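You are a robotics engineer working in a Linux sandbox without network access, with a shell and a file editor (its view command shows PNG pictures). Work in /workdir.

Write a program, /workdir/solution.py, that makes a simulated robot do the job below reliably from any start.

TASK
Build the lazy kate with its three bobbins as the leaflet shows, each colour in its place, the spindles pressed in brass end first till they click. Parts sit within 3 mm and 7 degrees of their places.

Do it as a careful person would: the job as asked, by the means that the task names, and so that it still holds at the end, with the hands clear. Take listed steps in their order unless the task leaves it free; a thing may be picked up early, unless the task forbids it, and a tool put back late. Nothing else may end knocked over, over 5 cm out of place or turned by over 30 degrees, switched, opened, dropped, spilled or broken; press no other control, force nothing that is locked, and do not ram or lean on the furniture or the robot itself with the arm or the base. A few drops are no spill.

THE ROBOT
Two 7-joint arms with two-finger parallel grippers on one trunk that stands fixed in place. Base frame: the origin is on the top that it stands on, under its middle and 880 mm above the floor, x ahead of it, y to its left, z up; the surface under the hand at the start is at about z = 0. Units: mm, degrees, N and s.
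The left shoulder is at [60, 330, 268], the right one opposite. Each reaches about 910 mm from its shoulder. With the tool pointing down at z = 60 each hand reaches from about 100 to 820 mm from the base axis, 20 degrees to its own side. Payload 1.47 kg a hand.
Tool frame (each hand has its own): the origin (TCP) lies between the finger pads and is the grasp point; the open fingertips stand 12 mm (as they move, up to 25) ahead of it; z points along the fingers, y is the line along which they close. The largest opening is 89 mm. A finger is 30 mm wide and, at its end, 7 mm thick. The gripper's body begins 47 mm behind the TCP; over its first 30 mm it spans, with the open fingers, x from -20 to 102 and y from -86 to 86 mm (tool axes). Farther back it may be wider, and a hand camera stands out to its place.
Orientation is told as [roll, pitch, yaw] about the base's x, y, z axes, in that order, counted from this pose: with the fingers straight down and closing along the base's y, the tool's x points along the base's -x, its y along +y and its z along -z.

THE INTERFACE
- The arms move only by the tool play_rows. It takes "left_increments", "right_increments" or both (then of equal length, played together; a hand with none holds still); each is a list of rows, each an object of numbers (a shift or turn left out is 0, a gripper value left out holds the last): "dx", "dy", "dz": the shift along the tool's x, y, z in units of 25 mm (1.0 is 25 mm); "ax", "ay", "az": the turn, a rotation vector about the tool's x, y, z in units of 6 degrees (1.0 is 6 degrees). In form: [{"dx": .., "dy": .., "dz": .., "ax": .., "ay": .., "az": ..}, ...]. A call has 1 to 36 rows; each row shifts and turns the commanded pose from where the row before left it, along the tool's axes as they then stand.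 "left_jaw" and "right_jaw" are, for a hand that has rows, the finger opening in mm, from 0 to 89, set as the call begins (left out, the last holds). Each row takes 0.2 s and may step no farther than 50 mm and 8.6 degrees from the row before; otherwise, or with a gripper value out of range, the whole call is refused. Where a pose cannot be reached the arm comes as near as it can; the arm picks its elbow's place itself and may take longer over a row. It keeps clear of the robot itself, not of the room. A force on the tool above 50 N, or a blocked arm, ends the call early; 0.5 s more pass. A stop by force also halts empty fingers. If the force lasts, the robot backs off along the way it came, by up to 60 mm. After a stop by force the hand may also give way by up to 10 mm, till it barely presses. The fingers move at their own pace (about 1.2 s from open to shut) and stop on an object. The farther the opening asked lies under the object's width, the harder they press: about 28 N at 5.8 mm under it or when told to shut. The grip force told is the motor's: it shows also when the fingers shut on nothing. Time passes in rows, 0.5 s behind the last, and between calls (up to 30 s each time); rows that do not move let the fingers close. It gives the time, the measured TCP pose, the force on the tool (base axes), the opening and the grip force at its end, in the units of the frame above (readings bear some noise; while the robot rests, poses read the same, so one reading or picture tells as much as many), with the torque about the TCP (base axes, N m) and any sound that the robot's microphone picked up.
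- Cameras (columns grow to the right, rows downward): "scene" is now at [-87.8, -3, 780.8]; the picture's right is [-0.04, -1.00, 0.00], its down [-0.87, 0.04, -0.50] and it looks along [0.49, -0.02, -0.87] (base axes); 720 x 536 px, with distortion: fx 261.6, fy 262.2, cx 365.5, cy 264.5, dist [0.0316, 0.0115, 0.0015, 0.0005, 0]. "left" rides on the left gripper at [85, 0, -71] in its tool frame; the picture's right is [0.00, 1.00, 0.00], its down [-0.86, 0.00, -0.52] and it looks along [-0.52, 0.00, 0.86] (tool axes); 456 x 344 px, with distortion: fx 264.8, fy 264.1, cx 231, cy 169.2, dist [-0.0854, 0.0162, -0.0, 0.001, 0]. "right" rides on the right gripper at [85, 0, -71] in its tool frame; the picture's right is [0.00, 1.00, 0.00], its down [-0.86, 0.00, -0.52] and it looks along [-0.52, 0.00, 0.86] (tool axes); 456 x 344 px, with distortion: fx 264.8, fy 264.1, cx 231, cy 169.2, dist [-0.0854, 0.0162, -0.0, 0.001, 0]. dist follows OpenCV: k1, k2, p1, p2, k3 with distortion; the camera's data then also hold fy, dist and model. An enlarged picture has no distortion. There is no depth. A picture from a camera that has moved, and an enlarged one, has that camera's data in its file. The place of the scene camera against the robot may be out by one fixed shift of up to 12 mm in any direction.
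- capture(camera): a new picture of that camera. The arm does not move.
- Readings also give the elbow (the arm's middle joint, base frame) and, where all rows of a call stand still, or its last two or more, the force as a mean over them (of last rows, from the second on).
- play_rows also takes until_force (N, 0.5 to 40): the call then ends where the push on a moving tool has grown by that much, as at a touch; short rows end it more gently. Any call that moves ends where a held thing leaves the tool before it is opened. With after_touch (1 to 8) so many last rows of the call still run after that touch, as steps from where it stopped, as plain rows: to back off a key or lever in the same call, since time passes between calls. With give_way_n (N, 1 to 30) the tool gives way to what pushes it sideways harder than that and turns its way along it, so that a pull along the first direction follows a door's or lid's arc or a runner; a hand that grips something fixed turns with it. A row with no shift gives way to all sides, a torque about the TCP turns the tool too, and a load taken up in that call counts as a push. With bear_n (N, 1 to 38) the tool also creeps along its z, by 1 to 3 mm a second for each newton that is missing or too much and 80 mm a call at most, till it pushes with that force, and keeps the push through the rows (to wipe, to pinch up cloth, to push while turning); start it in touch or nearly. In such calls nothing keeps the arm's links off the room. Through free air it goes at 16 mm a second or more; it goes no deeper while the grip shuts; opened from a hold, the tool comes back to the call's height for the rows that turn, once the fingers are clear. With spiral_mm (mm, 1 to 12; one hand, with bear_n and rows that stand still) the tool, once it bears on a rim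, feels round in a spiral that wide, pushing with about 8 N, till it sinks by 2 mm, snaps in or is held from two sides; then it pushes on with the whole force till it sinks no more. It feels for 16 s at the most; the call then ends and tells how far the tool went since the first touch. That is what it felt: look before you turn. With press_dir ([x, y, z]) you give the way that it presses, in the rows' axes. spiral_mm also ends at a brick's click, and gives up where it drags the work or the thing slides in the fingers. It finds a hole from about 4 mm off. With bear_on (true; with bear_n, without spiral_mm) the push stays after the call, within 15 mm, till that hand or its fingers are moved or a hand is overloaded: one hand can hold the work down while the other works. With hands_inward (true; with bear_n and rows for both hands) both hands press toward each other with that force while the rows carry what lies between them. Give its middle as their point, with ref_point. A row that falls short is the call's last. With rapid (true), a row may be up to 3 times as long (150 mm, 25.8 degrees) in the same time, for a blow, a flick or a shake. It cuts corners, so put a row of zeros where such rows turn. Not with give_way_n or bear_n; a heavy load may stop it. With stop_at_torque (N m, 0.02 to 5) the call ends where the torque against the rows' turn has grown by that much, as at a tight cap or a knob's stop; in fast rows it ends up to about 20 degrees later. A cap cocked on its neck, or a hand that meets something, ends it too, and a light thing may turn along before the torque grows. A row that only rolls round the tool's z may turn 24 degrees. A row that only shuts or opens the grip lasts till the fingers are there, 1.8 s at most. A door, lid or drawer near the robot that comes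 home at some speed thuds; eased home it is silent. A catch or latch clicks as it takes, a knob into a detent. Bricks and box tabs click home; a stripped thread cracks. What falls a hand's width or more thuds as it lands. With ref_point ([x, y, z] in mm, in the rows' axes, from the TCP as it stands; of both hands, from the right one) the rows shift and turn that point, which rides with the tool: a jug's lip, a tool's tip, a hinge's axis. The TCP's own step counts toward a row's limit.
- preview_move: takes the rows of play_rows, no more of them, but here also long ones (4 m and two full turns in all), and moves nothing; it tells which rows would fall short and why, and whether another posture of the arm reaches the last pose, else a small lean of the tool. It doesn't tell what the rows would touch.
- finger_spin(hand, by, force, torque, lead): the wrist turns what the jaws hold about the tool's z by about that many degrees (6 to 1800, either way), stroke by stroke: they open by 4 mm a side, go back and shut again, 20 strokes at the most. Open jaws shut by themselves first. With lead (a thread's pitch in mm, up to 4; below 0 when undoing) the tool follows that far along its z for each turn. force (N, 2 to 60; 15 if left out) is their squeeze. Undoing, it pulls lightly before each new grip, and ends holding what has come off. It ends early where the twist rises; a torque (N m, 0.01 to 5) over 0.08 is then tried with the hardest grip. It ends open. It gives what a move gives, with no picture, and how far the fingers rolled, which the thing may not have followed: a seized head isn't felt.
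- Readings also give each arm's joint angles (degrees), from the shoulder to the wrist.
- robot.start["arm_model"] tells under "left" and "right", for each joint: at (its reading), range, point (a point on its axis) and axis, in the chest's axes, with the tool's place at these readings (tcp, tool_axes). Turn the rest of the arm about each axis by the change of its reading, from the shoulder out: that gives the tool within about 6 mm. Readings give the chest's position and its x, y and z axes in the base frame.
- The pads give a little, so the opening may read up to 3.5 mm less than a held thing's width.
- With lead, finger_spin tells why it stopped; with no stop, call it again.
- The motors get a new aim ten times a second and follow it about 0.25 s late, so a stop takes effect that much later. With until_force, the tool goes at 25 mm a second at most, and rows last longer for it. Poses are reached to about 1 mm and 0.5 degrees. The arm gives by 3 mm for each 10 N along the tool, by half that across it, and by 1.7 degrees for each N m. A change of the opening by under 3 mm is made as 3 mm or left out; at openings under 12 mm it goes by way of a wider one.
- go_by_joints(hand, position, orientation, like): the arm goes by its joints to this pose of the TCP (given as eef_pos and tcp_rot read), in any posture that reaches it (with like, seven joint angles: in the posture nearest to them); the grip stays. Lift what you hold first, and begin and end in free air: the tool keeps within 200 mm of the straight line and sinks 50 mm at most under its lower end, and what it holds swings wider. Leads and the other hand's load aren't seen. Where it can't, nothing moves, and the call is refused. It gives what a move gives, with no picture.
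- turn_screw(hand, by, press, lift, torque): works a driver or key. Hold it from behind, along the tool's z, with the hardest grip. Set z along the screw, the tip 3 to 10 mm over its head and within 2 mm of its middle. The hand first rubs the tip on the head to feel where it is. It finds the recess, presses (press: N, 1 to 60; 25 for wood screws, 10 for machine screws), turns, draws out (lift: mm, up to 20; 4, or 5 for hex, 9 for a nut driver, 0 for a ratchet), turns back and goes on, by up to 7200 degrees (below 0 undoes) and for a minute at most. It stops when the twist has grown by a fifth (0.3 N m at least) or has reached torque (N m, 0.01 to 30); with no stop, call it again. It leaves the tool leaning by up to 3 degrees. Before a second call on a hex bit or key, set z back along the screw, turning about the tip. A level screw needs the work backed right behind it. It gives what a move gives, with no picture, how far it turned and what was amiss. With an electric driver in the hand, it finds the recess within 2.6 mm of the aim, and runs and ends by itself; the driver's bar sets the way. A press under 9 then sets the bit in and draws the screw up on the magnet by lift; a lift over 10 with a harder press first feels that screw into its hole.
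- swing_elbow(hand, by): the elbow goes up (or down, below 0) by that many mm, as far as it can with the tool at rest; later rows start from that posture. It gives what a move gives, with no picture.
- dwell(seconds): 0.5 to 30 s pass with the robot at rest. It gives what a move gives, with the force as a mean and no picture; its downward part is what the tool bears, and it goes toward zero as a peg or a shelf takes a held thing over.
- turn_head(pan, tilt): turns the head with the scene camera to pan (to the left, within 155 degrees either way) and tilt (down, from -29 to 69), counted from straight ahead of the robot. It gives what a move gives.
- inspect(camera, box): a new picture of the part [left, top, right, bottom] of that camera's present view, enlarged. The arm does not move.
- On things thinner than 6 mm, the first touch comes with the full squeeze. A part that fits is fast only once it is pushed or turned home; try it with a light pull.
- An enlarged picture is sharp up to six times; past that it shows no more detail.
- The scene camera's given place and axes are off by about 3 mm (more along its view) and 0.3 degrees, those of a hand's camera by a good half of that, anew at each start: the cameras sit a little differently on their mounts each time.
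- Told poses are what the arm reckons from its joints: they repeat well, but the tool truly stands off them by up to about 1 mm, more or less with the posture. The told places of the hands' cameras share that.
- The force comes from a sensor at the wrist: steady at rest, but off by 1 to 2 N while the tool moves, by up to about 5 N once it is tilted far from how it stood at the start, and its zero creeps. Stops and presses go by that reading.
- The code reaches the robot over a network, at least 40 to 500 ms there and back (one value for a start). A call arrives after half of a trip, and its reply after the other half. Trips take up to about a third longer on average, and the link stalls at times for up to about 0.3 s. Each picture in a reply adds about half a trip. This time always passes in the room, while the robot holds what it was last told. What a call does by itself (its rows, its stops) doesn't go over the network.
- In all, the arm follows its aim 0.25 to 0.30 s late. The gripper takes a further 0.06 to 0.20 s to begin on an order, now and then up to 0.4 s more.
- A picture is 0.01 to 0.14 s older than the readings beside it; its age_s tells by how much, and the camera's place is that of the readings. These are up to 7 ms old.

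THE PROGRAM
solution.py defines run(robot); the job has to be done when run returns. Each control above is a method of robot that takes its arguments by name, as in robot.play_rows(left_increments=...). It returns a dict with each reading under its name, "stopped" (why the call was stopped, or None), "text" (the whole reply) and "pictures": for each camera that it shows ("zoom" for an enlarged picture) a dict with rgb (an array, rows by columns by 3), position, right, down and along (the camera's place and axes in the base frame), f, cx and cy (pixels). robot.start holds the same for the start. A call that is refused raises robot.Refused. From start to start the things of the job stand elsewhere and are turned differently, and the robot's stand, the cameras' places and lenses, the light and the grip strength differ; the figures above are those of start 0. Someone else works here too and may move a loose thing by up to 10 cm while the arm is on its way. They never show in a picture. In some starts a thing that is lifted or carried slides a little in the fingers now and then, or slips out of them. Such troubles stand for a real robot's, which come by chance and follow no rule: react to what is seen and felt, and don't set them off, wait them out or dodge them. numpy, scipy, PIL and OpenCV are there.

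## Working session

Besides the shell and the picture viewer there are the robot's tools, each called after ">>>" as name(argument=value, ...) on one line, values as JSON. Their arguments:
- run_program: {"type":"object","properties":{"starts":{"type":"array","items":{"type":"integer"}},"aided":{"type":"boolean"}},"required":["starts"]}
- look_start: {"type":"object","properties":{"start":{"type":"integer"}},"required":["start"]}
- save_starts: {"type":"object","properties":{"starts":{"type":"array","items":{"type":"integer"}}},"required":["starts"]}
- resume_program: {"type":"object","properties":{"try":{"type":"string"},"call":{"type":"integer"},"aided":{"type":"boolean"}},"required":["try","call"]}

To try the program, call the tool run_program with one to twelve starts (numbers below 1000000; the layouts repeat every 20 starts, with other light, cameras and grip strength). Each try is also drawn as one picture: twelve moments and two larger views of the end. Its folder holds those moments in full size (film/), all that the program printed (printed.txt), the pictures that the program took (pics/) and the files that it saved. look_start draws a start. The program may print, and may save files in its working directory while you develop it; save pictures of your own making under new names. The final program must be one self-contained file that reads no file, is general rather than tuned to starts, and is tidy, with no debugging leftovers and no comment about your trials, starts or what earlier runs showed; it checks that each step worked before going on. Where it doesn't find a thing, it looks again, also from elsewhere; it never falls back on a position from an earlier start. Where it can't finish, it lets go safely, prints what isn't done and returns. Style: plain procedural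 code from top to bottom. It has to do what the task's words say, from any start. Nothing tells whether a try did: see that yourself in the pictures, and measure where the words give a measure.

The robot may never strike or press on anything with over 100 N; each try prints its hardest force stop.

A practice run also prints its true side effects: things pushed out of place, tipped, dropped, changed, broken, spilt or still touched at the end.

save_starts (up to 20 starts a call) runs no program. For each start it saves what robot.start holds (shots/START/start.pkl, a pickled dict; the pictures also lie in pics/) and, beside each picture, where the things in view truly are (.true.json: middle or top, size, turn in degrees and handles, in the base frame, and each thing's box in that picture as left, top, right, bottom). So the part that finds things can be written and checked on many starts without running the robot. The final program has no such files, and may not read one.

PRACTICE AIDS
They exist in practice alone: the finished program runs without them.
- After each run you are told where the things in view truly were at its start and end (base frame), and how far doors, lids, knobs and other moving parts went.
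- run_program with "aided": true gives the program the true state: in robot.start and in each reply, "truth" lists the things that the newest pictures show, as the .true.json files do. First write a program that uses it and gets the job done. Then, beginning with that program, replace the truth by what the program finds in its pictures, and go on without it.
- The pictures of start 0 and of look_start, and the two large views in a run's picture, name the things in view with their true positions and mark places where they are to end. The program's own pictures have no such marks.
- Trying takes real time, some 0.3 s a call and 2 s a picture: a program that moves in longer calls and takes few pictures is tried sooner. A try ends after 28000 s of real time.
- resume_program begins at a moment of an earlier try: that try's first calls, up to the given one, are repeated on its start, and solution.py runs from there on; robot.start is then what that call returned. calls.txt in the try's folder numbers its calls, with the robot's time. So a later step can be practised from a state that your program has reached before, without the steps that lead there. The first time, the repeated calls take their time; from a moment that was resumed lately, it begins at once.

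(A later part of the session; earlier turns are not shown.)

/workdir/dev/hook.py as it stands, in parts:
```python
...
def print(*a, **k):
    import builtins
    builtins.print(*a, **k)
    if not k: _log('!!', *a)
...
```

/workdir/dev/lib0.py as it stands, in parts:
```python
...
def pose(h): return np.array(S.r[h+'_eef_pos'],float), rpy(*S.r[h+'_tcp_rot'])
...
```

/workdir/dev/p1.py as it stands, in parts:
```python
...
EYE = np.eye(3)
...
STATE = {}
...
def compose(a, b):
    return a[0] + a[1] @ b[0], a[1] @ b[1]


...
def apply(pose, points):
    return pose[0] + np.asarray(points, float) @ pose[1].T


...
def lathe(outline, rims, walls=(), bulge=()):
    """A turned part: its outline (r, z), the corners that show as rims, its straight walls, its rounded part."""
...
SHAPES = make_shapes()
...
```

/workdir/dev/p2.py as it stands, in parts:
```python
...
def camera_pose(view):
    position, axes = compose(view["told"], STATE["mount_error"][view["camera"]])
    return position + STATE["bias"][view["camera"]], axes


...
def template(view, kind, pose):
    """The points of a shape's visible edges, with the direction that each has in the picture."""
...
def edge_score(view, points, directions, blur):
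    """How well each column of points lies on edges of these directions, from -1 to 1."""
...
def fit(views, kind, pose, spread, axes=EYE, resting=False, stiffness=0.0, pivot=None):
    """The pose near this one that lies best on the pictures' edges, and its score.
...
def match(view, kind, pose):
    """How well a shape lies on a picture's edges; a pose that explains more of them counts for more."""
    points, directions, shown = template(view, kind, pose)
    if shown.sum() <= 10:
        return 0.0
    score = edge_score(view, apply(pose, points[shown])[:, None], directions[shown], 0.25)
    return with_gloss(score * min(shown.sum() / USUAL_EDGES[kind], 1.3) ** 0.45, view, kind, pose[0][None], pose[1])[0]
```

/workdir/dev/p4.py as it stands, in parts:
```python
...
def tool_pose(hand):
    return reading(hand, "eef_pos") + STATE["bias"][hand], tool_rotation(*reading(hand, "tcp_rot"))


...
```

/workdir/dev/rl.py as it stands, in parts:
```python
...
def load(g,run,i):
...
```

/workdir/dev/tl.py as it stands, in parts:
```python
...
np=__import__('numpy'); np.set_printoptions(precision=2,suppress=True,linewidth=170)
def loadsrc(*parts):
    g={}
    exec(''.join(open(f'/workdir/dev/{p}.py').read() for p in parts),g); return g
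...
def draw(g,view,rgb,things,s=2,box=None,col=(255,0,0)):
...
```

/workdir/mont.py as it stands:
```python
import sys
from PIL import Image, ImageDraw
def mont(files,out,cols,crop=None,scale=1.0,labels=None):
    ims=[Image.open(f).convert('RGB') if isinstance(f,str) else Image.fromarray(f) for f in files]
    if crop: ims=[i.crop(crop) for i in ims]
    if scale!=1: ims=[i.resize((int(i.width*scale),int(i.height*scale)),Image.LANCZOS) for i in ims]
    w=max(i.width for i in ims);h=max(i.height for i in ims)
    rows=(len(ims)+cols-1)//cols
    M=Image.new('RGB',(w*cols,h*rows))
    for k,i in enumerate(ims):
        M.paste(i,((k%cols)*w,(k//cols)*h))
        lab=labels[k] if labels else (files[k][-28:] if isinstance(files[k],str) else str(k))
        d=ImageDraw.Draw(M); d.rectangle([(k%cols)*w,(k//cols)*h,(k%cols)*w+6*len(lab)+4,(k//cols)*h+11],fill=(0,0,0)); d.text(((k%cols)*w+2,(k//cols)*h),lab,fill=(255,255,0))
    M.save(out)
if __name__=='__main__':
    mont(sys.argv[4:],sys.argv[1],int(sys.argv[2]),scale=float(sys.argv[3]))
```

```bash
cd /workdir/dev; cat > kn.py <<'EOF'
# knob insertions, condensed
import glob,re,sys
kind=sys.argv[2] if len(sys.argv)>2 else 'knob'
for run in sorted(glob.glob('/workdir/runs/'+sys.argv[1])):
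    try: L=open(run+'/log.txt').read().split('\n')
    except: continue
    on=False; seq=None
    for l in L:
        if l.startswith('=== JOB'): on=kind in l
        if not on: continue
        l=re.sub(r'\s+',' ',l).replace('[ ','[')
        if l.startswith('check_grip'):
            m=re.search(r'tilt ([\d.]+) q=([\d.-]+)(?: \| err \[(.*?)\] true tilt (\d+))? grip \[(.*?)\]',l)
            s=f"cg(t{m[1]} q{m[2]} e[{m[3]}] T{m[4]} g[{m[5]}])".replace(' ]',']')
            if seq is None: seq=[s]
            else: seq.append(s)
        elif seq is not None and ' g p=' in l:
            m=re.search(r'p=\[(.*?)\].*F=\[(.*?)\] w=([\d.]+)(.*)',l); z=m[1].split()[2]; F=m[2].split(',')[2].strip()
            seq.append(f"{z}/{F}/w{m[3]}"+('!' if m[4].strip() else ''))
        elif seq is not None and (l.startswith('seen_height') or l.startswith('!!')):
            m=re.search(r'true tilt (\d+)',l)
            print(run[-3:],' '.join(seq),'=>',l[:30] if l[0]=='!' else (l.split()[3][:4],m and m[1])); seq=None
EOF
python3 kn.py '024*' | cut -c1-330
```

```text
201 cg(t4.0 q0.32 e[1.3 1.4 -1.] T0 g[-1.5 0.1 13.6]) 201.9/0.7/w22.4! 200.6/13.5/w22.4 cg(t0.6 q0.38 e[1.4 1.5 -1.5] T7 g[-1.6 0. 13.2]) cg(t0.3 q0.41 e[1.6 0.9 -1.4] T7 g[-1.6 0.2 13.5]) 200.5/-0.3/w22.4! 194./5.7/w22.4 192.4/-2.1/w22.4! 192./10.8/w22.4 186.2/0.6/w22.4! cg(t0.2 q0.46 e[1. 1.2 -1.3] T3 g[-1.6 0.1 12.6]) => ('0.
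201 cg(t3.3 q0.48 e[0.6 -1.5 -2.1] T0 g[-1.3 -0.4 14.2]) 201.1/1.1/w23.4! 193.9/4.6/w23.4 192.6/0.0/w23.4! 189.1/9.3/w23.4 184.7/7.3/w23.4 cg(t0.6 q0.55 e[0.6 -1.3 -1.9] T3 g[-1.7 -0.3 11.7]) => ('-0.5', '0')
201 cg(t3.7 q0.45 e[0.8 -1.2 -1.4] T0 g[-0.5 0.1 12.8]) 199.8/0.4/w23.4! 190.9/1.1/w23.4 186.7/0.7/w23.4! cg(t0.4 q0.58 e[1.3 -1.6 -0.7] T4 g[-0.6 -0.1 12.5]) => ('-0.0', '0')
204 cg(t56.5 q0.29 e[-0.2 -0.1 2.7] T0 g[-1.5 -0. 10.2]) => !! the knob has swung in the f
204 cg(t31.8 q0.15 e[-0.1 -1.1 -1.7] T91 g[0.5 -1.5 17.1]) => !! the knob has swung in the f
204 cg(t16.5 q0.21 e[1.8 0. -4.3] T88 g[-0.4 -2. 15.9]) => !! the knob has swung in the f
204 cg(t0.0 q0.38 e[-0.4 0.5 0.4] T1 g[0.3 0.1 15.7]) 192.3/0.0/w22.4! 188.5/10.8/w22.4 178.6/-1.3/w22.4! 178.2/10.5/w22.4 178.1/0.7/w22.4! 177.9/12.9/w22.4 177.9/1.2/w22.4! cg(t5.9 q0.45 e[-1.3 -0.3 -0.6] T5 g[4.6 0.2 15.]) => ('0.26', '0')
204 cg(t0.2 q0.33 e[-0.8 -0.6 0.1] T0 g[-8.1 -0.8 12.3]) 201.2/0.2/w22.4! 192.5/0.1/w22.4 184.9/3.0/w22.4 cg(t0.1 q0.33 e[-0.8 -0.2 0.5] T1 g[-8.2 -0.6 9.4]) => ('0.52', '0')
204 cg(t0.3 q0.36 e[-0.3 0.4 0.3] T0 g[10. -0.6 11.5]) 203.7/-0.7/w23.6! 195.7/-0.2/w23.6 190.3/-0.4/w23.6 cg(t0.3 q0.34 e[-0.7 0.5 0.3] T0 g[9.9 -0.7 11.6]) => ('0.47', '0')
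205 cg(t2.7 q0.40 e[0.9 -1.5 -1.5] T0 g[-1. -0.3 14.2]) 202./-0.4/w23.5! 197.6/6.9/w23.5 185.4/7.4/w22.7 cg(t3.2 q0.10 e[1.5 -1.6 -2.2] T21 g[-1.9 -0. 2.7]) => ('0.48', '0')
205 cg(t2.1 q0.33 e[1.1 -1.5 -0.5] T0 g[-1.6 -0.2 14.1]) 194.1/-2.1/w22.4! 191.8/9.6/w22.4 185.6/0.4/w22.4! cg(t0.5 q0.32 e[-0.1 -0.4 -0.5] T3 g[-1.9 -0.6 9.2]) => ('0.56', '0')
205 cg(t0.1 q0.37 e[-0.1 0.9 -1.1] T1 g[-0.3 0.1 13.5]) 202./-0.5/w22.4! 200.2/10.1/w22.4 191.4/-1.9/w22.4! 191.3/8.9/w22.4 186.2/11.0/w21.9 cg(t15.4 q0.23 e[0.3 1. -1.1] T17 g[-0.9 0.1 3.3]) cg(t15.6 q0.35 e[0.8 1.4 -0.8] T13 g[-0.8 0.5 3.2]) => !! the knob has turned in the 
205 cg(t0.1 q0.38 e[-0.3 0.1 -0.6] T0 g[0.4 -0.1 12.4]) 202.9/0.2/w22.4! 200./9.5/w22.4 184.4/10.0/w21.9 cg(t0.7 q0.21 e[-1.5 -1.3 0.5] T35 g[0.4 -0. -1.1]) cg(t0.7 q0.27 e[-1.2 -1.7 0.8] T35 g[0.4 0.2 -1.4]) => !! the knob has turned in the 
205 cg(t0.1 q0.27 e[-1.2 0.2 -0.1] T0 g[0. -0.1 15.4]) 193.8/-0.3/w22.4! 190.2/10.3/w22.4 180.3/10.4/w22.4 cg(t9.9 q0.12 e[-0. 0.2 0.5] T23 g[12.8 0.3 15.6]) cg(t29.0 q0.31 e[0.6 0.1 -1.3] T23 g[11.9 0.5 16.3]) => !! the knob has swung in the f
205 cg(t0.2 q0.29 e[0.5 -1.1 1.5] T1 g[1. -0.1 15.9]) 195.2/-0.6/w22.4! 189./10.2/w22.4 179./6.0/w21.9 cg(t0.6 q0.14 e[1.9 -3.2 4.5] T36 g[15. -0.5 13.4]) cg(t0.6 q0.34 e[1.6 -3.9 3.4] T36 g[14.6 -0.4 13.5]) 178.3/0.1/w21.9! 176.9/1.3/w21.9! cg(t1.6 q0.31 e[0.3 -3.6 3.4] T40 g[15.4 -0.3 13.5]) cg(t1.5 q0.30 e[-0.2 -3.7 4.] T40 g
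205 cg(t79.4 q0.38 e[0.3 2.5 -2.4] T89 g[-2.2 -0.7 16.]) 329.7/-1.2/w44.3 => !! the left hand didn't get th
206 cg(t2.5 q0.46 e[1.8 0.6 -0.5] T0 g[-9.2 -0.9 13.]) 201.7/-0.2/w23.5! 195.1/3.8/w22.9 192.5/-3.4/w22.3! 192.1/10.2/w22.3 188.8/-7.2/w22.0! 189.8/2.5/w22.0 188.6/-1.6/w22.0! cg(t9.1 q0.33 e[1.8 1.6 -0.3] T12 g[-10.8 -0.9 5.4]) => ('1.10', '0')
206 cg(t0.2 q0.34 e[1. -0.9 -0.1] T0 g[-0.8 -0.2 12.7]) 186.3/1.7/w22.3 cg(t0.2 q0.40 e[0.4 -1.1 -0.8] T1 g[-0.8 -0.3 13.1]) => ('0.61', '0')
206 cg(t3.8 q0.38 e[1.4 0.8 -1.2] T0 g[-3.1 -0.7 13.1]) 201.4/0.3/w22.3! 199.2/11.9/w22.3 192.2/-0.1/w22.0! 187.3/5.6/w22.0 cg(t30.3 q0.32 e[1.4 1.8 -1.] T38 g[-3.1 -0.7 3.5]) cg(t30.2 q0.51 e[1.7 1.8 -1.] T38 g[-3. -0.7 3.6]) => !! the knob has swung in the f
206 cg(t3.5 q0.39 e[1.5 1.3 -0.2] T0 g[-0.1 -0.6 12.4]) 199.3/-0.2/w22.3! 194.9/6.9/w22.3 193.1/-1.3/w22.3! 192.7/12.2/w22.3 186.2/14.4/w22.0 cg(t0.5 q0.38 e[1.2 0.2 -0.5] T9 g[-0.9 -0.9 4.8]) => ('1.46', '0')
211 cg(t3.4 q0.40 e[0.9 1.8 -0.7] T0 g[-1.2 0.5 14.]) 201.6/0.5/w23.6! 194.5/4.1/w22.4 193.1/0.2/w22.4! 192.2/13.3/w22.4 190.6/-0.7/w22.4! 190.7/8.5/w22.4 190.6/1.4/w22.4! cg(t6.2 q0.31 e[1.4 2.6 -1.4] T9 g[-2.5 0.3 10.2]) => ('0.15', '0')
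211 cg(t4.3 q0.34 e[0.7 -0.5 -0.5] T0 g[-9.8 0.6 13.4]) 186.4/1.2/w22.4 cg(t0.1 q0.41 e[0.3 -0.5 -0.1] T2 g[-10. 0.6 13.4]) => ('0.05', '0')
211 cg(t0.3 q0.49 e[0.2 0.1 -0.2] T0 g[-0.7 0.2 11.9]) 185.2/0.3/w23.6! cg(t0.3 q0.52 e[1.1 -0.1 -0.7] T0 g[-1. 0.7 11.9]) => ('-0.1', '0')
212 cg(t4.2 q0.49 e[1. 1.2 -1.3] T0 g[-1.4 0.1 13.6]) 201.2/0.2/w23.6! 197.5/9.1/w23.6 193.1/-0.3/w23.6! 191.5/9.2/w23.6 185.9/10.7/w23.6 cg(t9.7 q0.45 e[0.7 1.1 -0.7] T11 g[-3.2 0.1 3.8]) => ('0.06', '0')
212 cg(t11.1 q0.35 e[1. -2.8 -0.8] T1 g[-3.7 -0.8 14.8]) 204.6/-0.5/w22.8! 201.4/9.1/w22.4 187.9/0.6/w22.0! cg(t0.5 q0.36 e[2.3 -6.7 -11.9] T29 g[-2.8 -0.7 10.4]) => ('None', '89')
212 cg(t3.2 q0.47 e[1. -1.6 -0.9] T1 g[-0.5 -0.4 14.]) 204.3/-0.7/w23.6! 201.9/10.7/w23.6 201.5/0.3/w23.2! 199./13.2/w22.4 193.1/-0.8/w22.0! 190.6/10.4/w22.4 190.5/0.8/w22.4! cg(t7.6 q0.05 e[-2.2 2.3 1.7] T12 g[-2.3 -0.4 -2.1]) cg(t7.6 q0.20 e[-2.5 2. 4.7] T12 g[-2.4 -0.8 -4.4]) => !! the knob has turned in the 
212 cg(t5.4 q0.33 e[-1.6 0.3 -1.2] T5 g[-2.4 -0.8 18.9]) 196.5/-0.4/w22.4! 191.3/11.0/w22.4 180.5/0.2/w22.4! cg(t1.1 q0.56 e[-2.4 0.4 -1.4] T3 g[0.5 -0.4 18.1]) => ('0.10', '0')
212 cg(t0.1 q0.36 e[-0.8 0.2 0.6] T1 g[-1.2 0.1 15.9]) 193.5/-0.6/w22.4! 184.8/0.5/w22.4 180.4/0.0/w22.4 cg(t0.3 q0.41 e[-0.8 1. 0.1] T1 g[-1.5 -0.1 16.2]) => ('-0.0', '0')
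213 cg(t0.2 q0.37 e[0.4 0.3 0.5] T0 g[-0.3 -0.2 12.8]) 186.6/3.8/w22.4 cg(t0.2 q0.48 e[-0.2 0.8 -0.5] T0 g[-0.4 0.2 13.1]) => ('0.60', '0')
213 cg(t0.1 q0.43 e[0.5 1. -0.2] T1 g[0.7 0.5 12.5]) 200.7/-0.1/w22.4! 191.7/0.1/w22.4 185.8/0.7/w22.4! cg(t0.1 q0.49 e[-0.2 1.4 -0.9] T0 g[0.6 1.2 12.7]) => ('0.71', '0')
213 cg(t0.1 q0.51 e[0.5 -0.1 0.1] T1 g[-0.3 0.4 11.9]) 185.6/2.2/w23.6 cg(t0.1 q0.55 e[0.2 -0.5 -1.2] T1 g[-0.4 -0. 12.8]) => ('-0.2', '0')
214 cg(t4.1 q0.43 e[0.9 1.8 -1.1] T0 g[-2.1 0.6 13.3]) 202.1/-0.5/w23.8! 198.8/8.1/w22.2 196.5/-0.5/w22.2! 195.7/12.9/w22.2 194.1/-1.2/w22.2! 194.2/12.6/w22.2 193.7/-0.7/w22.2! cg(t21.0 q0.33 e[1. 1.8 -0.6] T22 g[-2.3 0.1 10.4]) cg(t21.2 q0.54 e[1.2 0.7 -0.9] T22 g[-2.4 0.7 11.2]) => !! the knob has swung in the f
214 cg(t3.7 q0.42 e[1.2 1.3 -0.8] T0 g[-0.7 0.5 13.]) 202.3/-0.4/w23.0! 200.3/10.9/w22.2 199.3/-0.5/w22.2! 198.8/15.6/w22.2 cg(t7.6 q0.37 e[1.9 2.4 -1.2] T10 g[-0.7 0.2 11.]) cg(t7.6 q0.52 e[1.2 1.9 -1.4] T10 g[-0.9 0.5 11.]) 200.5/0.0/w22.2! 200./15.0/w22.2 cg(t0.5 q0.50 e[1.6 2.1 -1.1] T4 g[-1. 0.3 11.]) cg(t0.3 q0.44 e[1.5 1.
214 cg(t0.4 q0.41 e[0.2 -0.1 0.1] T1 g[-0.1 -0.2 13.3]) 183.2/0.2/w22.2 cg(t0.4 q0.44 e[-0. -0.5 -0.4] T1 g[-0.4 -0.3 13.6]) => ('None', '89')
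214 cg(t0.5 q0.51 e[-0.2 -0.2 0.5] T1 g[8. -0.2 16.7]) 172.2/0.2/w22.2 cg(t0.4 q0.49 e[-0.6 0.1 -0.5] T1 g[8. -0.2 16.8]) => ('None', '89')
216 cg(t3.3 q0.44 e[1.7 2. -1.] T0 g[-1.1 -0.1 13.2]) 189./-1.3/w23.8! 186.6/2.9/w23.8 cg(t0.3 q0.60 e[1.8 1.7 -0.9] T3 g[-1. 0.1 13.6]) => ('-0.0', '0')
216 cg(t0.1 q0.41 e[0.3 0.4 0.4] T0 g[-7.9 0.7 12.3]) 201./0.2/w23.8! 192.2/-0.9/w23.8 185.2/3.2/w23.8 cg(t0.1 q0.42 e[0.6 0. -0.2] T3 g[-8.2 0.9 10.4]) => ('0.66', '0')
216 cg(t0.4 q0.42 e[1. -0.4 -1.4] T0 g[-0.4 0.7 13.4]) 201.2/-0.6/w22.3! 194.7/-0.6/w22.3 185.4/0.4/w22.3! cg(t0.4 q0.43 e[0.9 -0.1 -1.] T3 g[-0.4 0.6 12.4]) => ('0.36', '0')
217 cg(t0.0 q0.40 e[1.3 -1.9 -1.] T1 g[-8.1 -0.2 16.8]) 205.8/0.1/w22.4! 203.3/10.3/w22.4 196.1/-0.1/w22.4! 194.8/12.2/w22.4 187.8/11.8/w22.0 cg(t3.1 q0.16 e[0.7 -1.5 -1.8] T16 g[-8.7 -0.4 5.6]) => ('0.23', '0')
217 cg(t5.0 q0.33 e[1. -1.6 -1.2] T0 g[-1.5 -0.4 13.5]) 196.3/-0.7/w22.4! 194./12.0/w22.4 186.1/13.4/w22.0 cg(t19.5 q0.31 e[1.2 -2.6 -1.] T21 g[-2.8 -0.4 3.4]) cg(t19.3 q0.40 e[1.5 -2.5 -1.9] T19 g[-2.5 -0.5 4.1]) => !! the knob has turned in the 
217 cg(t2.2 q0.43 e[1. -1.9 -0.8] T0 g[-2. -0.7 13.9]) 203.5/0.0/w23.5! 195.6/3.3/w22.4 195.2/0.5/w22.4! 192.6/11.6/w22.4 185.6/0.9/w22.0! cg(t5.7 q0.14 e[0.8 -0. -1.4] T25 g[-1.2 0.1 2.]) => ('0.73', '0')
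217 cg(t4.3 q0.38 e[1.5 -1.7 -1.2] T0 g[-1.5 -0.3 14.3]) 200.6/0.2/w22.4! 197.3/10.1/w22.4 186.3/0.7/w22.0! cg(t0.5 q0.44 e[2.4 -3.3 -3.8] T37 g[-2.3 -0.3 5.3]) => ('4.92', '32')
218 cg(t3.7 q0.40 e[-0.1 0.9 -1.1] T0 g[-1.8 -0.1 13.7]) 202.5/0.0/w23.5! 196.5/5.6/w22.4 195.8/-0.4/w21.9! 193.7/12.4/w22.4 185.8/1.4/w21.9! cg(t12.2 q0.31 e[1.5 3.9 -3.8] T31 g[-4.5 -0.3 4.9]) => ('5.28', '28')
218 cg(t3.2 q0.45 e[-0.2 0.9 -0.6] T0 g[-1.2 -0.5 12.7]) 200.1/-0.6/w23.5! 193.9/5.5/w23.5 185.7/0.6/w22.4! cg(t0.1 q0.33 e[0.1 -1.4 0.4] T3 g[-1.5 -1.1 8.4]) => ('0.11', '0')
218 cg(t2.1 q0.43 e[0.7 -1.5 -1.9] T1 g[-1.2 -0.5 14.6]) 200.8/0.5/w23.2! 194.1/4.6/w23.2 185.5/4.1/w22.4 cg(t0.3 q0.46 e[0.2 -1.2 -0.5] T3 g[-1.6 -0.1 12.1]) => ('-0.2', '0')
219 cg(t0.4 q0.55 e[0.3 0.1 -0.2] T0 g[7.5 0.5 11.8]) 185.8/3.2/w22.4 cg(t0.2 q0.65 e[-0.5 -0.4 -0.9] T0 g[7.4 0.3 12.7]) => ('0.69', '0')
219 cg(t0.4 q0.46 e[0. -0.1 -0.1] T1 g[-7.9 0.5 11.5]) 185.4/4.8/w23.8 cg(t0.1 q0.48 e[0.4 -0.3 -0.6] T1 g[-8.1 0.5 12.]) => ('0.56', '0')
219 cg(t5.1 q0.48 e[0.3 -1.6 -1.5] T0 g[-1.8 0.4 12.6]) 188.7/-3.4/w23.8! 188.5/3.3/w23.8 cg(t0.1 q0.62 e[0.5 -1.5 -0.8] T4 g[-1.8 0.4 12.4]) => ('0.34', '0')
```

```bash
cd /workdir/dev; cat rl.py; cat u3.py; grep -n 'check_grip.*knob' ../runs/024_start218/log.txt ../runs/024_start204/log.txt ../runs/024_start217/log.txt | cut -c1-110
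```

```text
# record loader: rebuilds STATE and views for a record of a run
from tl import *
import copy
def zooms(run):
    calls=[int(l.split()[0]) for l in open(f'{run}/calls.txt') if 'inspect' in l]
    files=sorted(glob.glob(f'{run}/pics/*_zoom.png'),key=lambda f:int(os.path.basename(f).split('_')[0]))
    return dict(zip(calls,files))
def load(g,run,i):
    r=pk(f'{run}/rec{i:03d}')
    a,S,rd=copy.deepcopy(r['snap']); g['STATE'].clear(); g['STATE'].update(S); g['STATE']['reading']=rd
    g['STATE']['clutter']=np.zeros(g['CELLS'],np.float32)
    if S['fixtures']: g['lay_floor']()
    Z=zooms(run); V=[]
    for n,cam,meta,truth in r['pics']:
        p=dict(meta)
        if 'rgb' not in p: p['rgb']=np.array(Image.open(Z[n]).convert('RGB'))
        v=mkview(g,p,cam); v['rgb']=p['rgb']; v['truth']=truth; v['n']=n; V.append(v)
    return r,a,V
# overlays of records: u3.py run idx...
from rl import *
g=loadsrc('p1','p2','p3','p4','p5')
ims=[];L=[]
for arg in sys.argv[1:]:
  run,idx=arg.split(':'); run=glob.glob(f'/workdir/runs/{run}')[0]
  for i in map(int,idx.split(',')):
    r,a,V=load(g,run,i); S=g['STATE']
    if r['name'] in('check_grip','sight_hole'):
        h=a[0]; H=r['after'][1][h]; T=[dict(kind=H['kind'],pose=g['compose'](g['tool_pose'](h),H['grip']))]
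    elif r['name']=='look_closely': T=[r['after'][0][1]]
    elif r['name']=='seen_height': T=[a[1]]
    else: T=r['after'][2]
    for v in V:
        ims.append(draw(g,v,v['rgb'],T,s=1)); L.append(f"{run[-3:]} {i} {r['name']} #{v['n']}")
mont(ims,'/workdir/m1.png',int(os.environ.get('C',3)),labels=L,scale=float(os.environ.get('S',1)))
../runs/024_start218/log.txt:376:check_grip[69] #364 (0.3s): knob  [266.9 150.9 202.9] tilt 3.7 q=0.40 | err [
../runs/024_start218/log.txt:383:check_grip[70] #371 (0.4s): knob  [264.5 148.9 181.2] tilt 12.2 q=0.31 | err 
../runs/024_start218/log.txt:403:check_grip[74] #389 (0.3s): knob  [264.8  66.9 202.4] tilt 3.2 q=0.45 | err [
../runs/024_start218/log.txt:409:check_grip[75] #395 (0.3s): knob  [265.1  63.6 177.4] tilt 0.1 q=0.33 | err [
../runs/024_start218/log.txt:426:check_grip[78] #411 (0.3s): knob  [265.7 -21.5 202.1] tilt 2.1 q=0.43 | err [
../runs/024_start218/log.txt:432:check_grip[79] #417 (0.3s): knob  [266.2 -20.2 173.5] tilt 0.3 q=0.46 | err [
../runs/024_start204/log.txt:372:check_grip[67] #360 (0.3s): knob  [265.8  50.9 206.7] tilt 56.5 q=0.29 | err 
../runs/024_start204/log.txt:395:check_grip[70] #385 (0.3s): knob  [265.9  46.9 204.3] tilt 31.8 q=0.15 | err 
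../runs/024_start204/log.txt:416:check_grip[73] #408 (0.3s): knob  [265.8  48.  199.7] tilt 16.5 q=0.21 | err 
../runs/024_start204/log.txt:442:check_grip[77] #435 (0.4s): knob  [261.6  50.5 201.4] tilt 0.0 q=0.38 | err [
../runs/024_start204/log.txt:452:check_grip[78] #445 (0.3s): knob  [263.7  49.7 180.4] tilt 5.9 q=0.45 | err [
../runs/024_start204/log.txt:470:check_grip[81] #462 (0.3s): knob  [264.2 -35.6 204.1] tilt 0.2 q=0.33 | err [
../runs/024_start204/log.txt:475:check_grip[82] #467 (0.3s): knob  [264.2 -35.2 175.5] tilt 0.1 q=0.33 | err [
../runs/024_start204/log.txt:500:check_grip[85] #491 (0.3s): knob  [ 264.7 -121.6  202.3] tilt 0.3 q=0.36 | er
../runs/024_start204/log.txt:506:check_grip[86] #497 (0.2s): knob  [ 264.3 -119.5  175.3] tilt 0.3 q=0.34 | er
../runs/024_start217/log.txt:417:check_grip[79] #405 (0.3s): knob  [265.3  50.1 203. ] tilt 0.0 q=0.40 | err [
../runs/024_start217/log.txt:424:check_grip[80] #412 (0.2s): knob  [265.7  51.5 182.2] tilt 3.1 q=0.16 | err [
../runs/024_start217/log.txt:440:check_grip[83] #427 (0.3s): knob  [265.  -35.6 203.8] tilt 5.0 q=0.33 | err [
../runs/024_start217/log.txt:445:check_grip[84] #432 (0.3s): knob  [265.2 -33.6 183. ] tilt 19.5 q=0.31 | err 
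../runs/024_start217/log.txt:448:check_grip[85] #435 (0.3s): knob  [265.5 -34.5 202.1] tilt 19.3 q=0.40 | err 
../runs/024_start217/log.txt:468:check_grip[88] #456 (0.3s): knob  [266.  -35.9 203.2] tilt 2.2 q=0.43 | err [
../runs/024_start217/log.txt:476:check_grip[89] #464 (0.3s): knob  [264.8 -32.  183.6] tilt 5.7 q=0.14 | err [
../runs/024_start217/log.txt:491:check_grip[92] #478 (0.3s): knob  [ 266.5 -120.7  202.8] tilt 4.3 q=0.38 | er
../runs/024_start217/log.txt:496:check_grip[93] #483 (0.3s): knob  [ 264.4 -118.3  181.2] tilt 0.5 q=0.44 | er
```

```bash
cd /workdir/dev; S=0.85 C=4 python3 u3.py '024*218:69,70,71,72' '024*217:83,92,94' '024*204:67'; python3 -c "
from PIL import Image; print(Image.open('/workdir/m1.png').size)"; cat tl.py | head -40
```

```text
(1548, 588)
import sys,pickle,glob,time,json,os
from PIL import Image
sys.path.insert(0,'/workdir')
from mont import mont
np=__import__('numpy'); np.set_printoptions(precision=2,suppress=True,linewidth=170)
def loadsrc(*parts):
    g={}
    exec(''.join(open(f'/workdir/dev/{p}.py').read() for p in parts),g); return g
def pk(f): return pickle.load(open(f if f.endswith('.pkl') else f+'.pkl','rb'))
def undist(p):
    import cv2
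    if 'dist' not in p: return p
    K=np.array([[p['f'],0,p['cx']],[0,p['fy'],p['cy']],[0,0,1]]);K2=K.copy();K2[1,1]=K[0,0]
    q={k:v for k,v in p.items() if k!='dist'}; q['rgb']=cv2.undistort(p['rgb'],K,np.array(p['dist'],float),None,K2); return q
def draw(g,view,rgb,things,s=2,box=None,col=(255,0,0)):
    import cv2
    im=cv2.resize(rgb,None,fx=s,fy=s,interpolation=cv2.INTER_CUBIC); P=[]
    for t in things:
        pts,_,ok=g['template'](view,t['kind'],t['pose']); px=(g['project'](view,g['apply'](t['pose'],pts))+.5)*s-.5; P.append(px)
        for u,v in px[ok]: cv2.circle(im,(int(round(u*8)),int(round(v*8))),8 if s>1 else 4,col,-1,cv2.LINE_AA,3)
    if box:
        P=np.vstack(P); c=(P.min(0)+P.max(0))/2; r=max((P.max(0)-P.min(0)).max()*.62,20)
        im=cv2.warpAffine(im,np.array([[1,0,r-c[0]],[0,1,r-c[1]]])*box/2/r,(box,box),flags=cv2.INTER_LINEAR)
    return im
def toolpose(g,d,h):
    from scipy.spatial.transform import Rotation as Rot
    return np.array(d['state'][h+'_eef_pos']),Rot.from_euler('xyz',d['state'][h+'_tcp_rot'],degrees=True).as_matrix()@np.diag([-1.,1,-1])

def mkview(g,p,cam='scene'):
    p=undist(p); return g['make_view'](p,g['picture_pose'](p),cam)
```

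View /workdir/m1.png

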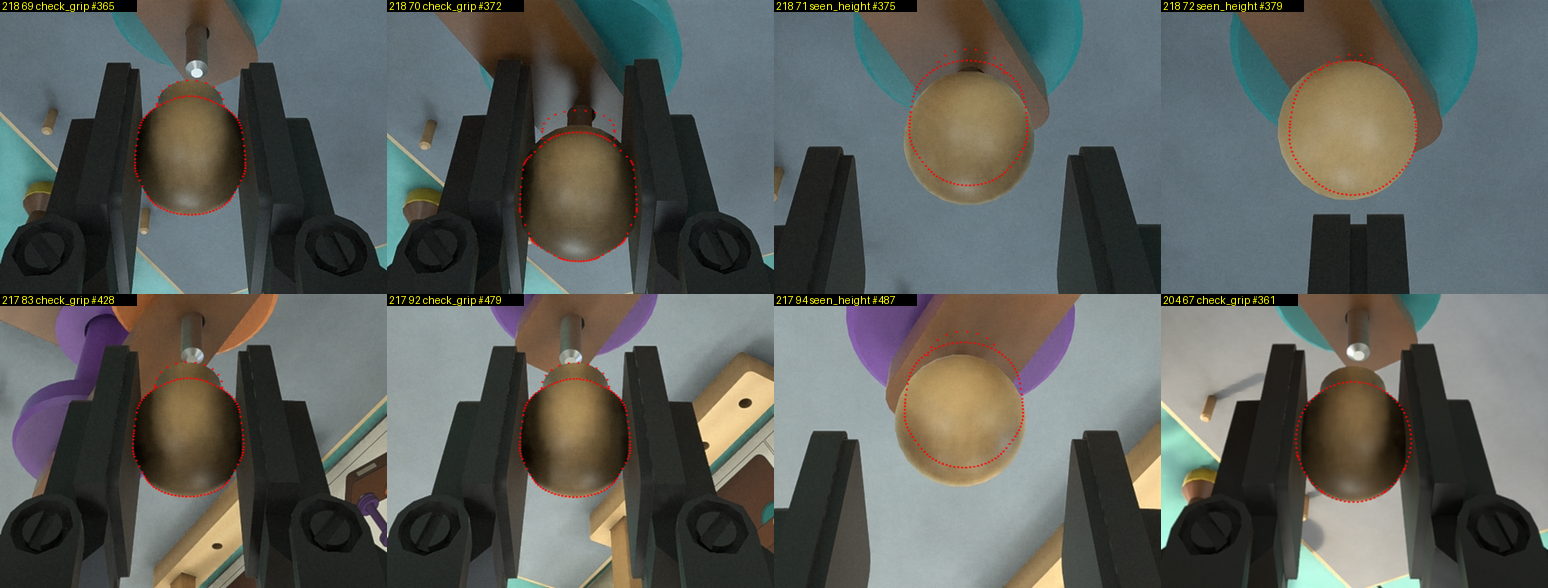

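```bash
cd /workdir/dev; grep -H 'look_closely.*knob' ../runs/02[0-4]*/log.txt | grep -v 'tilt 0.0' | sed 's/  */ /g' | cut -c9-150 | head -20; grep -H 'check_grip.*knob' ../runs/024*205/log.txt | tail -1 | cut -c1-150
```

```text
020_start140/log.txt:look_closely[68] #350 (0.2s): knob [189.6 124.5 23.6] tilt 90.0 q=0.61 | err [-1.4 3.5 -2.4] true tilt 0
020_start140/log.txt:look_closely[70] #356 (0.1s): knob [189.4 124.1 23.6] tilt 90.0 q=0.58 | err [-1.6 3.1 -2.4] true tilt 0
020_start155/log.txt:look_closely[82] #424 (0.2s): knob [536.4 108.2 11.6] tilt 90.0 q=0.66 | err [0.4 0.2 0.6] true tilt 89
020_start155/log.txt:look_closely[84] #441 (0.2s): knob [240.6 195.2 23.6] tilt 90.0 q=0.67 | err [-0.4 0.2 0.6] true tilt 89
021_start162/log.txt:look_closely[93] #507 (0.3s): knob [369.2 148.6 24.1] tilt 90.0 q=0.66 | err [0.2 0.6 1.1] true tilt 89
021_start163/log.txt:look_closely[102] #549 (0.2s): knob [ 327. -144. 24.1] tilt 90.0 q=0.63 | err [1. 0. 1.1] true tilt 89
023_start196/log.txt:look_closely[22] #169 (0.5s): knob [ 447.3 -205.5 24.1] tilt 90.0 q=0.54 | err [ 2.3 -0.5 1.1] true tilt 89
024_start204/log.txt:look_closely[69] #376 (0.4s): knob [337.1 259.9 24.1] tilt 90.0 q=0.55 | err [ 1.1 -2.1 1.1] true tilt 89
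024_start204/log.txt:look_closely[75] #424 (0.2s): knob [266.3 260.1 24.1] tilt 90.0 q=0.63 | err [-0.7 -0.9 1.1] true tilt 89
024_start204/log.txt:look_closely[76] #427 (0.2s): knob [266.6 260.2 24.1] tilt 90.0 q=0.71 | err [-0.4 -0.8 1.1] true tilt 89
024_start205/log.txt:look_closely[105] #567 (0.3s): knob [312.3 203.5 24.1] tilt 90.0 q=0.66 | err [0.3 0.5 1.1] true tilt 89
024_start205/log.txt:look_closely[110] #600 (0.2s): knob [241.6 240.1 24.1] tilt 90.1 q=0.68 | err [-0.4 0.1 1.1] true tilt 89
024_start205/log.txt:look_closely[119] #648 (0.2s): knob [ 305.1 -354.8 25.5] tilt 179.7 q=0.68 | err [ 0.1 0.2 -0.5] true tilt 180
024_start205/log.txt:look_closely[122] #674 (0.2s): knob [ 287. -354.2 25.5] tilt 179.7 q=0.67 | err [-0. -0.2 -0.5] true tilt 180
024_start212/log.txt:look_closely[87] #472 (0.2s): knob [ 278.8 -327. 24.1] tilt 90.0 q=0.68 | err [-1.2 1. 1.1] true tilt 89
024_start212/log.txt:look_closely[91] #493 (0.2s): knob [ 351.7 -356.3 24.1] tilt 90.0 q=0.66 | err [-1.3 0.7 1.1] true tilt 89
024_start214/log.txt:look_closely[72] #383 (0.2s): knob [257.9 209.5 25.5] tilt 0.4 q=0.86 | err [ 0.9 0.5 -0.5] true tilt 0
024_start214/log.txt:look_closely[94] #485 (0.3s): knob [ 234.6 -269.4 24.1] tilt 90.0 q=0.62 | err [ 0.6 -0.4 1.1] true tilt 89
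../runs/024_start205/log.txt:check_grip[123] #681 (0.3s): knob  [371.9   0.  328.2] tilt 89.2 q=0.41 | err [-0.1  0.   0.2] true tilt 89 grip [ 1.1 -0
```

```bash
cd /workdir/dev; cat > u19.py <<'EOF'
from rl import *
g=loadsrc('p1','p2','p3','p4','p5')
ims=[];L=[]
for arg in sys.argv[1:]:
  run,idx=arg.split(':'); run=glob.glob(f'/workdir/runs/{run}')[0]
  for i in map(int,idx.split(',')):
    r,a,V=load(g,run,i)
    if r['name']=='check_grip':
        h=a[0]; H=r['after'][1][h]; T=[dict(kind=H['kind'],pose=g['compose'](g['tool_pose'](h),H['grip']))]
    else: T=[r['after'][0][1]]
    ims.append(draw(g,V[0],V[0]['rgb'],T,s=3,box=370)); L.append(f"{run[-3:]} {i}")
mont(ims,'/workdir/m1.png',4,labels=L)
EOF
python3 u19.py '024*204:76,69' '024*205:105,110,119,123' '024*212:87' '024*214:94'
```

```text
(no output)
```

View /workdir/m1.png

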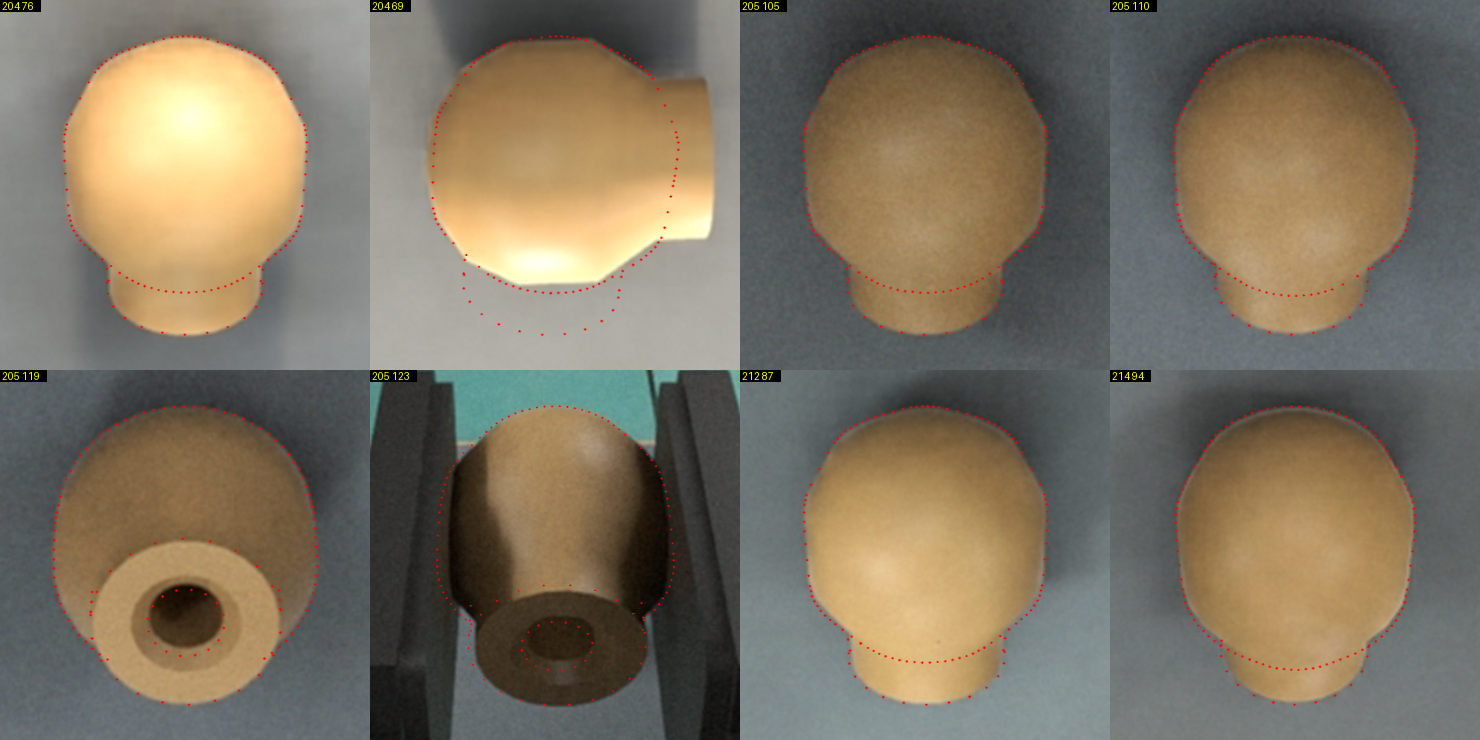

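```bash
cd /workdir/dev; cat > u20.py <<'EOF'
from rl import *
import re
g=loadsrc('p1','p2','p3','p4','p5'); globals().update(g)
items=[]
def add(run,i,mode):
    r,a,V=load(g,run,i); v=V[0]
    pos,ax=camera_pose(v); v['told']=(pos,ax); v['camera']='fix'
    if mode=='held': h=a[0]; pose=compose(tool_pose(h),STATE['held'][h]['grip'])
    else: pose=r['after'][0][1]['pose']
    items.append([v,pose,mode])
for arg in ['024*204:76','024*205:105,110','024*212:87,91','024*214:94','021*162:93','020*155:84']:
    run,idx=arg.split(':'); run=glob.glob(f'/workdir/runs/{run}')[0]
    for i in map(int,idx.split(',')): add(run,i,'lying')
for run in sorted(glob.glob('/workdir/runs/024*')):
    L=open(run+'/log.txt').read().split('\n'); prev=None; n=0
    for l in L:
        m=re.match(r'(look_closely|check_grip)\[(\d+)\].*: knob.*true tilt (\d+)',l)
        if m and m[1]=='look_closely': prev=m if ' tilt 0.0 ' in l else None
        elif m and prev and n<2:
            if int(m[3])<=1: add(run,int(prev[2]),'stand'); add(run,int(m[2]),'held'); n+=1
            prev=None
STATE['mount_error']['fix']=(np.zeros(3),EYE); STATE['bias']['fix']=np.zeros(3); STATE['held']={}
print(len(items))
def setshape(p):
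    rn,zn,r1,z1,r2,z2,r3,z3,r4,zl=p
    knob=[(0,-13.5),(rn,-13.5),(rn,zn),(r1,z1),(r2,z2),(r3,z3),(r4,13.5),(0,13.5)]
    s=lathe(knob,[(rn,-13.5),(4.9,-13.5)],[(rn,-13.5,zn)],knob[2:-1]); s['size']=15; SHAPES['knob']=s
def posed(pose,mode,p): return (np.r_[pose[0][:2],12+p[9]],pose[1]) if mode=='lying' else pose
def sc(v,pose):
    pts,d,sh=template(v,'knob',pose); return edge_score(v,apply(pose,pts[sh])[:,None],d[sh],0.12)[0]
p=np.array([8,-8.3,11.6,-3.6,11.6,4.5,9,10.5,4.4,11.4])
def total(p):
    setshape(p); return np.mean([sc(v,posed(pose,m,p)) for v,pose,m in items])
for it in range(5):
    setshape(p)
    for x in items:
        x[1]=fit([x[0]],'knob',posed(x[1],x[2],p),[.5,.5,0,0,0,2 if x[2]=='lying' else 0])[0]
    best=total(p)
    for k in range(len(p)):
        for d in (.4,-.4,.15,-.15):
            q=p.copy(); q[k]+=d; s=total(q)
            if s>best: best,p=s,q
    setshape(p); print(it,p,round(best,3),[round(np.mean([sc(v,posed(pose,m,p)) for v,pose,m in items if m==M]),3) for M in('lying','stand','held')],flush=True)
EOF
time python3 u20.py
```

```text
56
0 [ 8.15 -8.3  11.6  -3.6  11.75  4.5   9.15 10.5   4.55 11.55] 0.487 [np.float32(0.592), np.float32(0.486), np.float32(0.452)]
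1 [ 8.15 -8.3  11.75 -3.35 11.75  4.9   9.15 10.5   4.55 11.55] 0.521 [np.float32(0.624), np.float32(0.533), np.float32(0.473)]
2 [ 8.15 -8.3  11.75 -3.5  11.9   5.05  9.15 10.5   4.55 11.55] 0.532 [np.float32(0.654), np.float32(0.563), np.float32(0.46)]
3 [ 8.3  -8.15 11.9  -3.35 12.05  4.9   9.15 10.5   4.55 11.55] 0.567 [np.float32(0.657), np.float32(0.669), np.float32(0.435)]
4 [ 8.3  -8.3  12.05 -3.1  12.05  5.05  9.15 10.5   4.55 11.55] 0.591 [np.float32(0.656), np.float32(0.734), np.float32(0.427)]
real	0m17.965s
user	0m17.757s
sys	0m0.276s
```

```bash
cd /workdir/dev; for k in pad pulley core disc bar post; do echo "## $k"; python3 kn.py '024*' $k | python3 -c "
import sys,re
n=0
for l in sys.stdin:
    n+=1
    m=re.match(r'(\d+) cg\(t([\d.]+) q([\d.-]+) e\[(.*?)\] T(\w+)',l)
    e=[float(x) for x in m[4].split()] if m[4]!='None' else [0,0,0]
    if l.count('cg(')!=2 or '!!' in l or float(m[2])>2.5 or max(abs(x) for x in e)>1.6 or l.count('!')>2: print(l[:420].rstrip())
print(n)
"; done
```

```text
## pad
213 cg(t0.2 q0.54 e[-0.5 0.1 -0.3] T1 g[0.4 1.2 23.2]) 202.1/0.2/w29.1! 193.6/0.1/w29.1 175.9/0.5/w29.1! 174.7/13.4/w29.1 166.4/-0.5/w28.8! 158.6/1.2/w28.8 153.3/-1.8/w28.8! cg(t8.9 q0.29 e[-0.4 -0.2 0.6] T8 g[0.5 0.9 20.7]) => ('6.31', '0')
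36
## pulley
36
## core
205 cg(t0.1 q0.46 e[2.7 5.8 -5.] T0 g[-0.3 -0.1 30.4]) 243./0.7/w21.9! 242.3/13.7/w21.9 220.9/0.5/w20.8! 219.3/12.9/w20.8 171.2/-0.1/w20.8! 161.8/0.4/w20.8 131.9/0.3/w20.8 cg(t0.9 q0.26 e[2. 3.6 -2.4] T1 g[0.7 -0.1 20.2]) => ('-0.4', '0')
205 cg(t12.0 q0.15 e[0.3 -0.1 -0.] T12 g[-6.8 0.1 54.8]) 273.1/1.0/w20.8! 272.3/12.9/w21.3 268.9/-0.2/w20.8! 265.2/9.3/w21.3 259.3/-0.5/w20.8! 257./9.7/w20.8 253.8/-0.5/w20.8! cg(t7.0 q0.14 e[-0.6 -0.3 -10.] T5 g[-7. 0.4 42.3]) cg(t5.8 q0.30 e[-0.2 -0.2 1.4] T5 g[-4.1 0.4 30.7]) => !! the core has swung in the f
211 cg(t45.2 q0.38 e[-0.1 -0.1 0.5] T45 g[-16.9 0.3 15.6]) 355.6/-0.3/w42.0 cg(t0.2 q0.55 e[0.6 -0.3 0.4] T0 g[0.4 0.6 36.6]) 133.8/0.4/w21.9! cg(t0.1 q0.31 e[0.7 0.2 -1.] T0 g[0.3 0.4 37.8]) => ('0.11', '0')
212 cg(t12.2 q0.16 e[-0.4 -0.7 1.6] T11 g[-6.9 0.2 53.5]) 273.7/0.5/w20.9! 273.1/13.8/w21.3 265./-0.1/w20.9! 264.3/13.0/w21.3 260./-0.2/w20.9! 258./11.3/w20.9 257.6/-0.2/w20.9! cg(t4.4 q0.14 e[-1.3 -1.3 1.6] T3 g[-5.7 0.3 36.6]) cg(t4.4 q0.41 e[-1.6 -1.4 2.9] T3 g[-5.5 0.6 35.3]) => !! the core has swung in the f
213 cg(t45.3 q0.33 e[1.2 0.8 2.1] T52 g[-16. 0.4 16.6]) 352.9/0.4/w41.6 cg(t3.4 q0.28 e[-1.1 2.4 1.8] T6 g[1.4 0.2 34.8]) 134./0.9/w22.0! 133.9/8.9/w22.0 133.8/0.6/w22.0! 133.7/9.7/w22.0 133.5/1.5/w22.0! 133.4/9.7/w22.0 cg(t0.8 q0.18 e[-1.5 2.9 1.5] T0 g[1.4 -0.1 34.9]) => ('-1.4', '0')
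214 cg(t0.0 q0.50 e[1.1 1.9 -0.8] T0 g[-1.9 0.5 37.3]) 133.3/0.5/w21.4! cg(t0.3 q0.36 e[1.1 1.2 -1.2] T1 g[-1.8 0.4 37.5]) => ('0.47', '0')
214 cg(t44.9 q0.40 e[0.1 -0.2 -0.3] T135 g[-17.1 -0.2 15.8]) 355.5/0.2/w41.7 cg(t0.2 q0.54 e[0.2 -0.3 -0.3] T180 g[-0. -0.1 35.5]) 132.3/0.8/w21.8! cg(t0.1 q0.33 e[-0.7 -0.4 -0.8] T180 g[-0.1 -0.3 36.1]) => ('-0.8', '180')
217 cg(t45.0 q0.28 e[0. 0.3 0.2] T135 g[-17. -0.2 14.4]) 354.3/-0.3/w40.5 cg(t0.3 q0.51 e[0.3 0.1 -0.] T180 g[0.6 -0.2 34.5]) 132.1/0.7/w22.0! cg(t0.1 q0.30 e[-0. -0.2 0.6] T180 g[0.5 -0.4 34.5]) => ('1.04', '180')
219 cg(t45.0 q0.35 e[-0.3 0.5 0.6] T45 g[-17.5 -0.7 15.5]) 353.9/-0.1/w40.9 cg(t0.0 q0.55 e[0.1 0.4 -0.3] T0 g[1.1 0.2 34.2]) 131.5/0.8/w22.1! cg(t0.1 q0.36 e[0.1 -0.4 -0.9] T0 g[0.9 0.8 35.4]) => ('-1.4', '0')
38
## disc
212 cg(t3.0 q0.37 e[0.3 -1.1 -0.9] T0 g[-1.1 -0.7 19.1]) 166.7/-0.3/w54.0! 158./-0.4/w54.0 155.1/2.2/w54.0 cg(t6.0 q0.25 e[0.6 -0.9 -1.2] T3 g[-1.6 -0.8 18.3]) => ('0.08', '0')
213 cg(t3.1 q0.32 e[-0.6 0.8 -0.3] T0 g[0.8 0.1 18.1]) 166.1/1.3/w56.0! 157.5/0.8/w56.0 154.9/4.7/w56.0 cg(t0.0 q0.38 e[-0.2 0.5 -0.1] T2 g[0.8 0.1 17.1]) => ('-0.0', '0')
214 cg(t3.2 q0.36 e[0.1 -0.2 -0.2] T0 g[0.8 -0.5 18.3]) 167./1.3/w55.0! 158.9/1.1/w55.0 155.4/1.5/w55.0! cg(t0.2 q0.35 e[-0.1 -0.2 0.9] T1 g[0.9 -0.3 17.6]) => ('0.69', '0')
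36
## bar
12
## post
206 cg(t0.2 q0.33 e[None] TNone g[6.1 -0.5 15.4]) 98.6/0.8/w20.0! 98.5/9.6/w20.0 98.7/1.1/w20.0! 98.6/9.7/w20.0 98.8/1.0/w20.0! 98.6/9.6/w20.0 98.9/0.7/w20.0! cg(t0.9 q0.33 e[None] TNone g[5.4 -0.4 16.7]) => ('1.37', None)
211 cg(t0.1 q0.34 e[None] TNone g[6.7 0.4 15.4]) 114.5/-0.6/w20.1! 114./18.2/w20.1 cg(t0.4 q0.32 e[None] TNone g[8.3 0. 14.3]) 114.2/0.3/w20.1! 113.8/18.7/w20.1 cg(t0.7 q0.31 e[None] TNone g[7.6 0.2 14.9]) 113.3/-0.5/w20.1! 112.9/18.1/w20.1 cg(t0.7 q0.36 e[None] TNone g[6.4 0.2 15.5]) 113.8/-0.1/w20.1! 113.6/20.0/w20.1 cg(t0.9 q0.36 e[None] TNone g[7. 0.3 16.3]) cg(t0.7 q0.36 e[None] TNone g[6.5 0.5 15.4]) 113.8/-0.3
213 cg(t0.2 q0.40 e[None] TNone g[4.6 0.4 14.9]) 112./-0.3/w20.0! 110.3/15.6/w20.0 cg(t0.4 q0.35 e[None] TNone g[5.5 0. 13.5]) 110.6/0.5/w20.0! 109.2/15.8/w20.0 cg(t0.4 q0.28 e[None] TNone g[6.9 -1. 19.3]) => ('0.10', None)
216 cg(t0.1 q0.36 e[None] TNone g[6.9 0.1 16.8]) 113.9/0.7/w20.2! 113.4/17.8/w20.2 cg(t0.3 q0.34 e[None] TNone g[7.4 -0.1 16.3]) 113.4/0.1/w20.2! 105.5/0.0/w20.2 99.3/0.4/w20.2! 98.9/10.5/w20.2 98.9/1.4/w20.2! 98.8/11.5/w20.2 98.5/1.0/w20.2! cg(t0.6 q0.30 e[None] TNone g[7.5 0.5 15.7]) => ('-0.0', None)
217 cg(t0.7 q0.41 e[None] TNone g[6.1 -0.1 19.9]) 117.1/0.5/w20.0! 114.8/15.7/w20.0 cg(t0.8 q0.36 e[None] TNone g[5.2 -0.1 18.4]) 113.2/0.6/w20.0! 105./0.2/w20.0 98.9/1.0/w20.0! cg(t0.2 q0.33 e[None] TNone g[7. 0.1 16.8]) => ('2.05', None)
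219 cg(t0.0 q0.35 e[None] TNone g[5.6 0.5 13.9]) 111.2/0.7/w20.1! 102.6/-0.6/w20.1 96.8/1.2/w20.1! 96.7/10.6/w20.1 96.8/2.4/w20.1! 96.5/12.0/w20.1 96.7/2.0/w20.1! cg(t0.9 q0.41 e[None] TNone g[4. 1. 14.9]) => ('-0.1', None)
10
```

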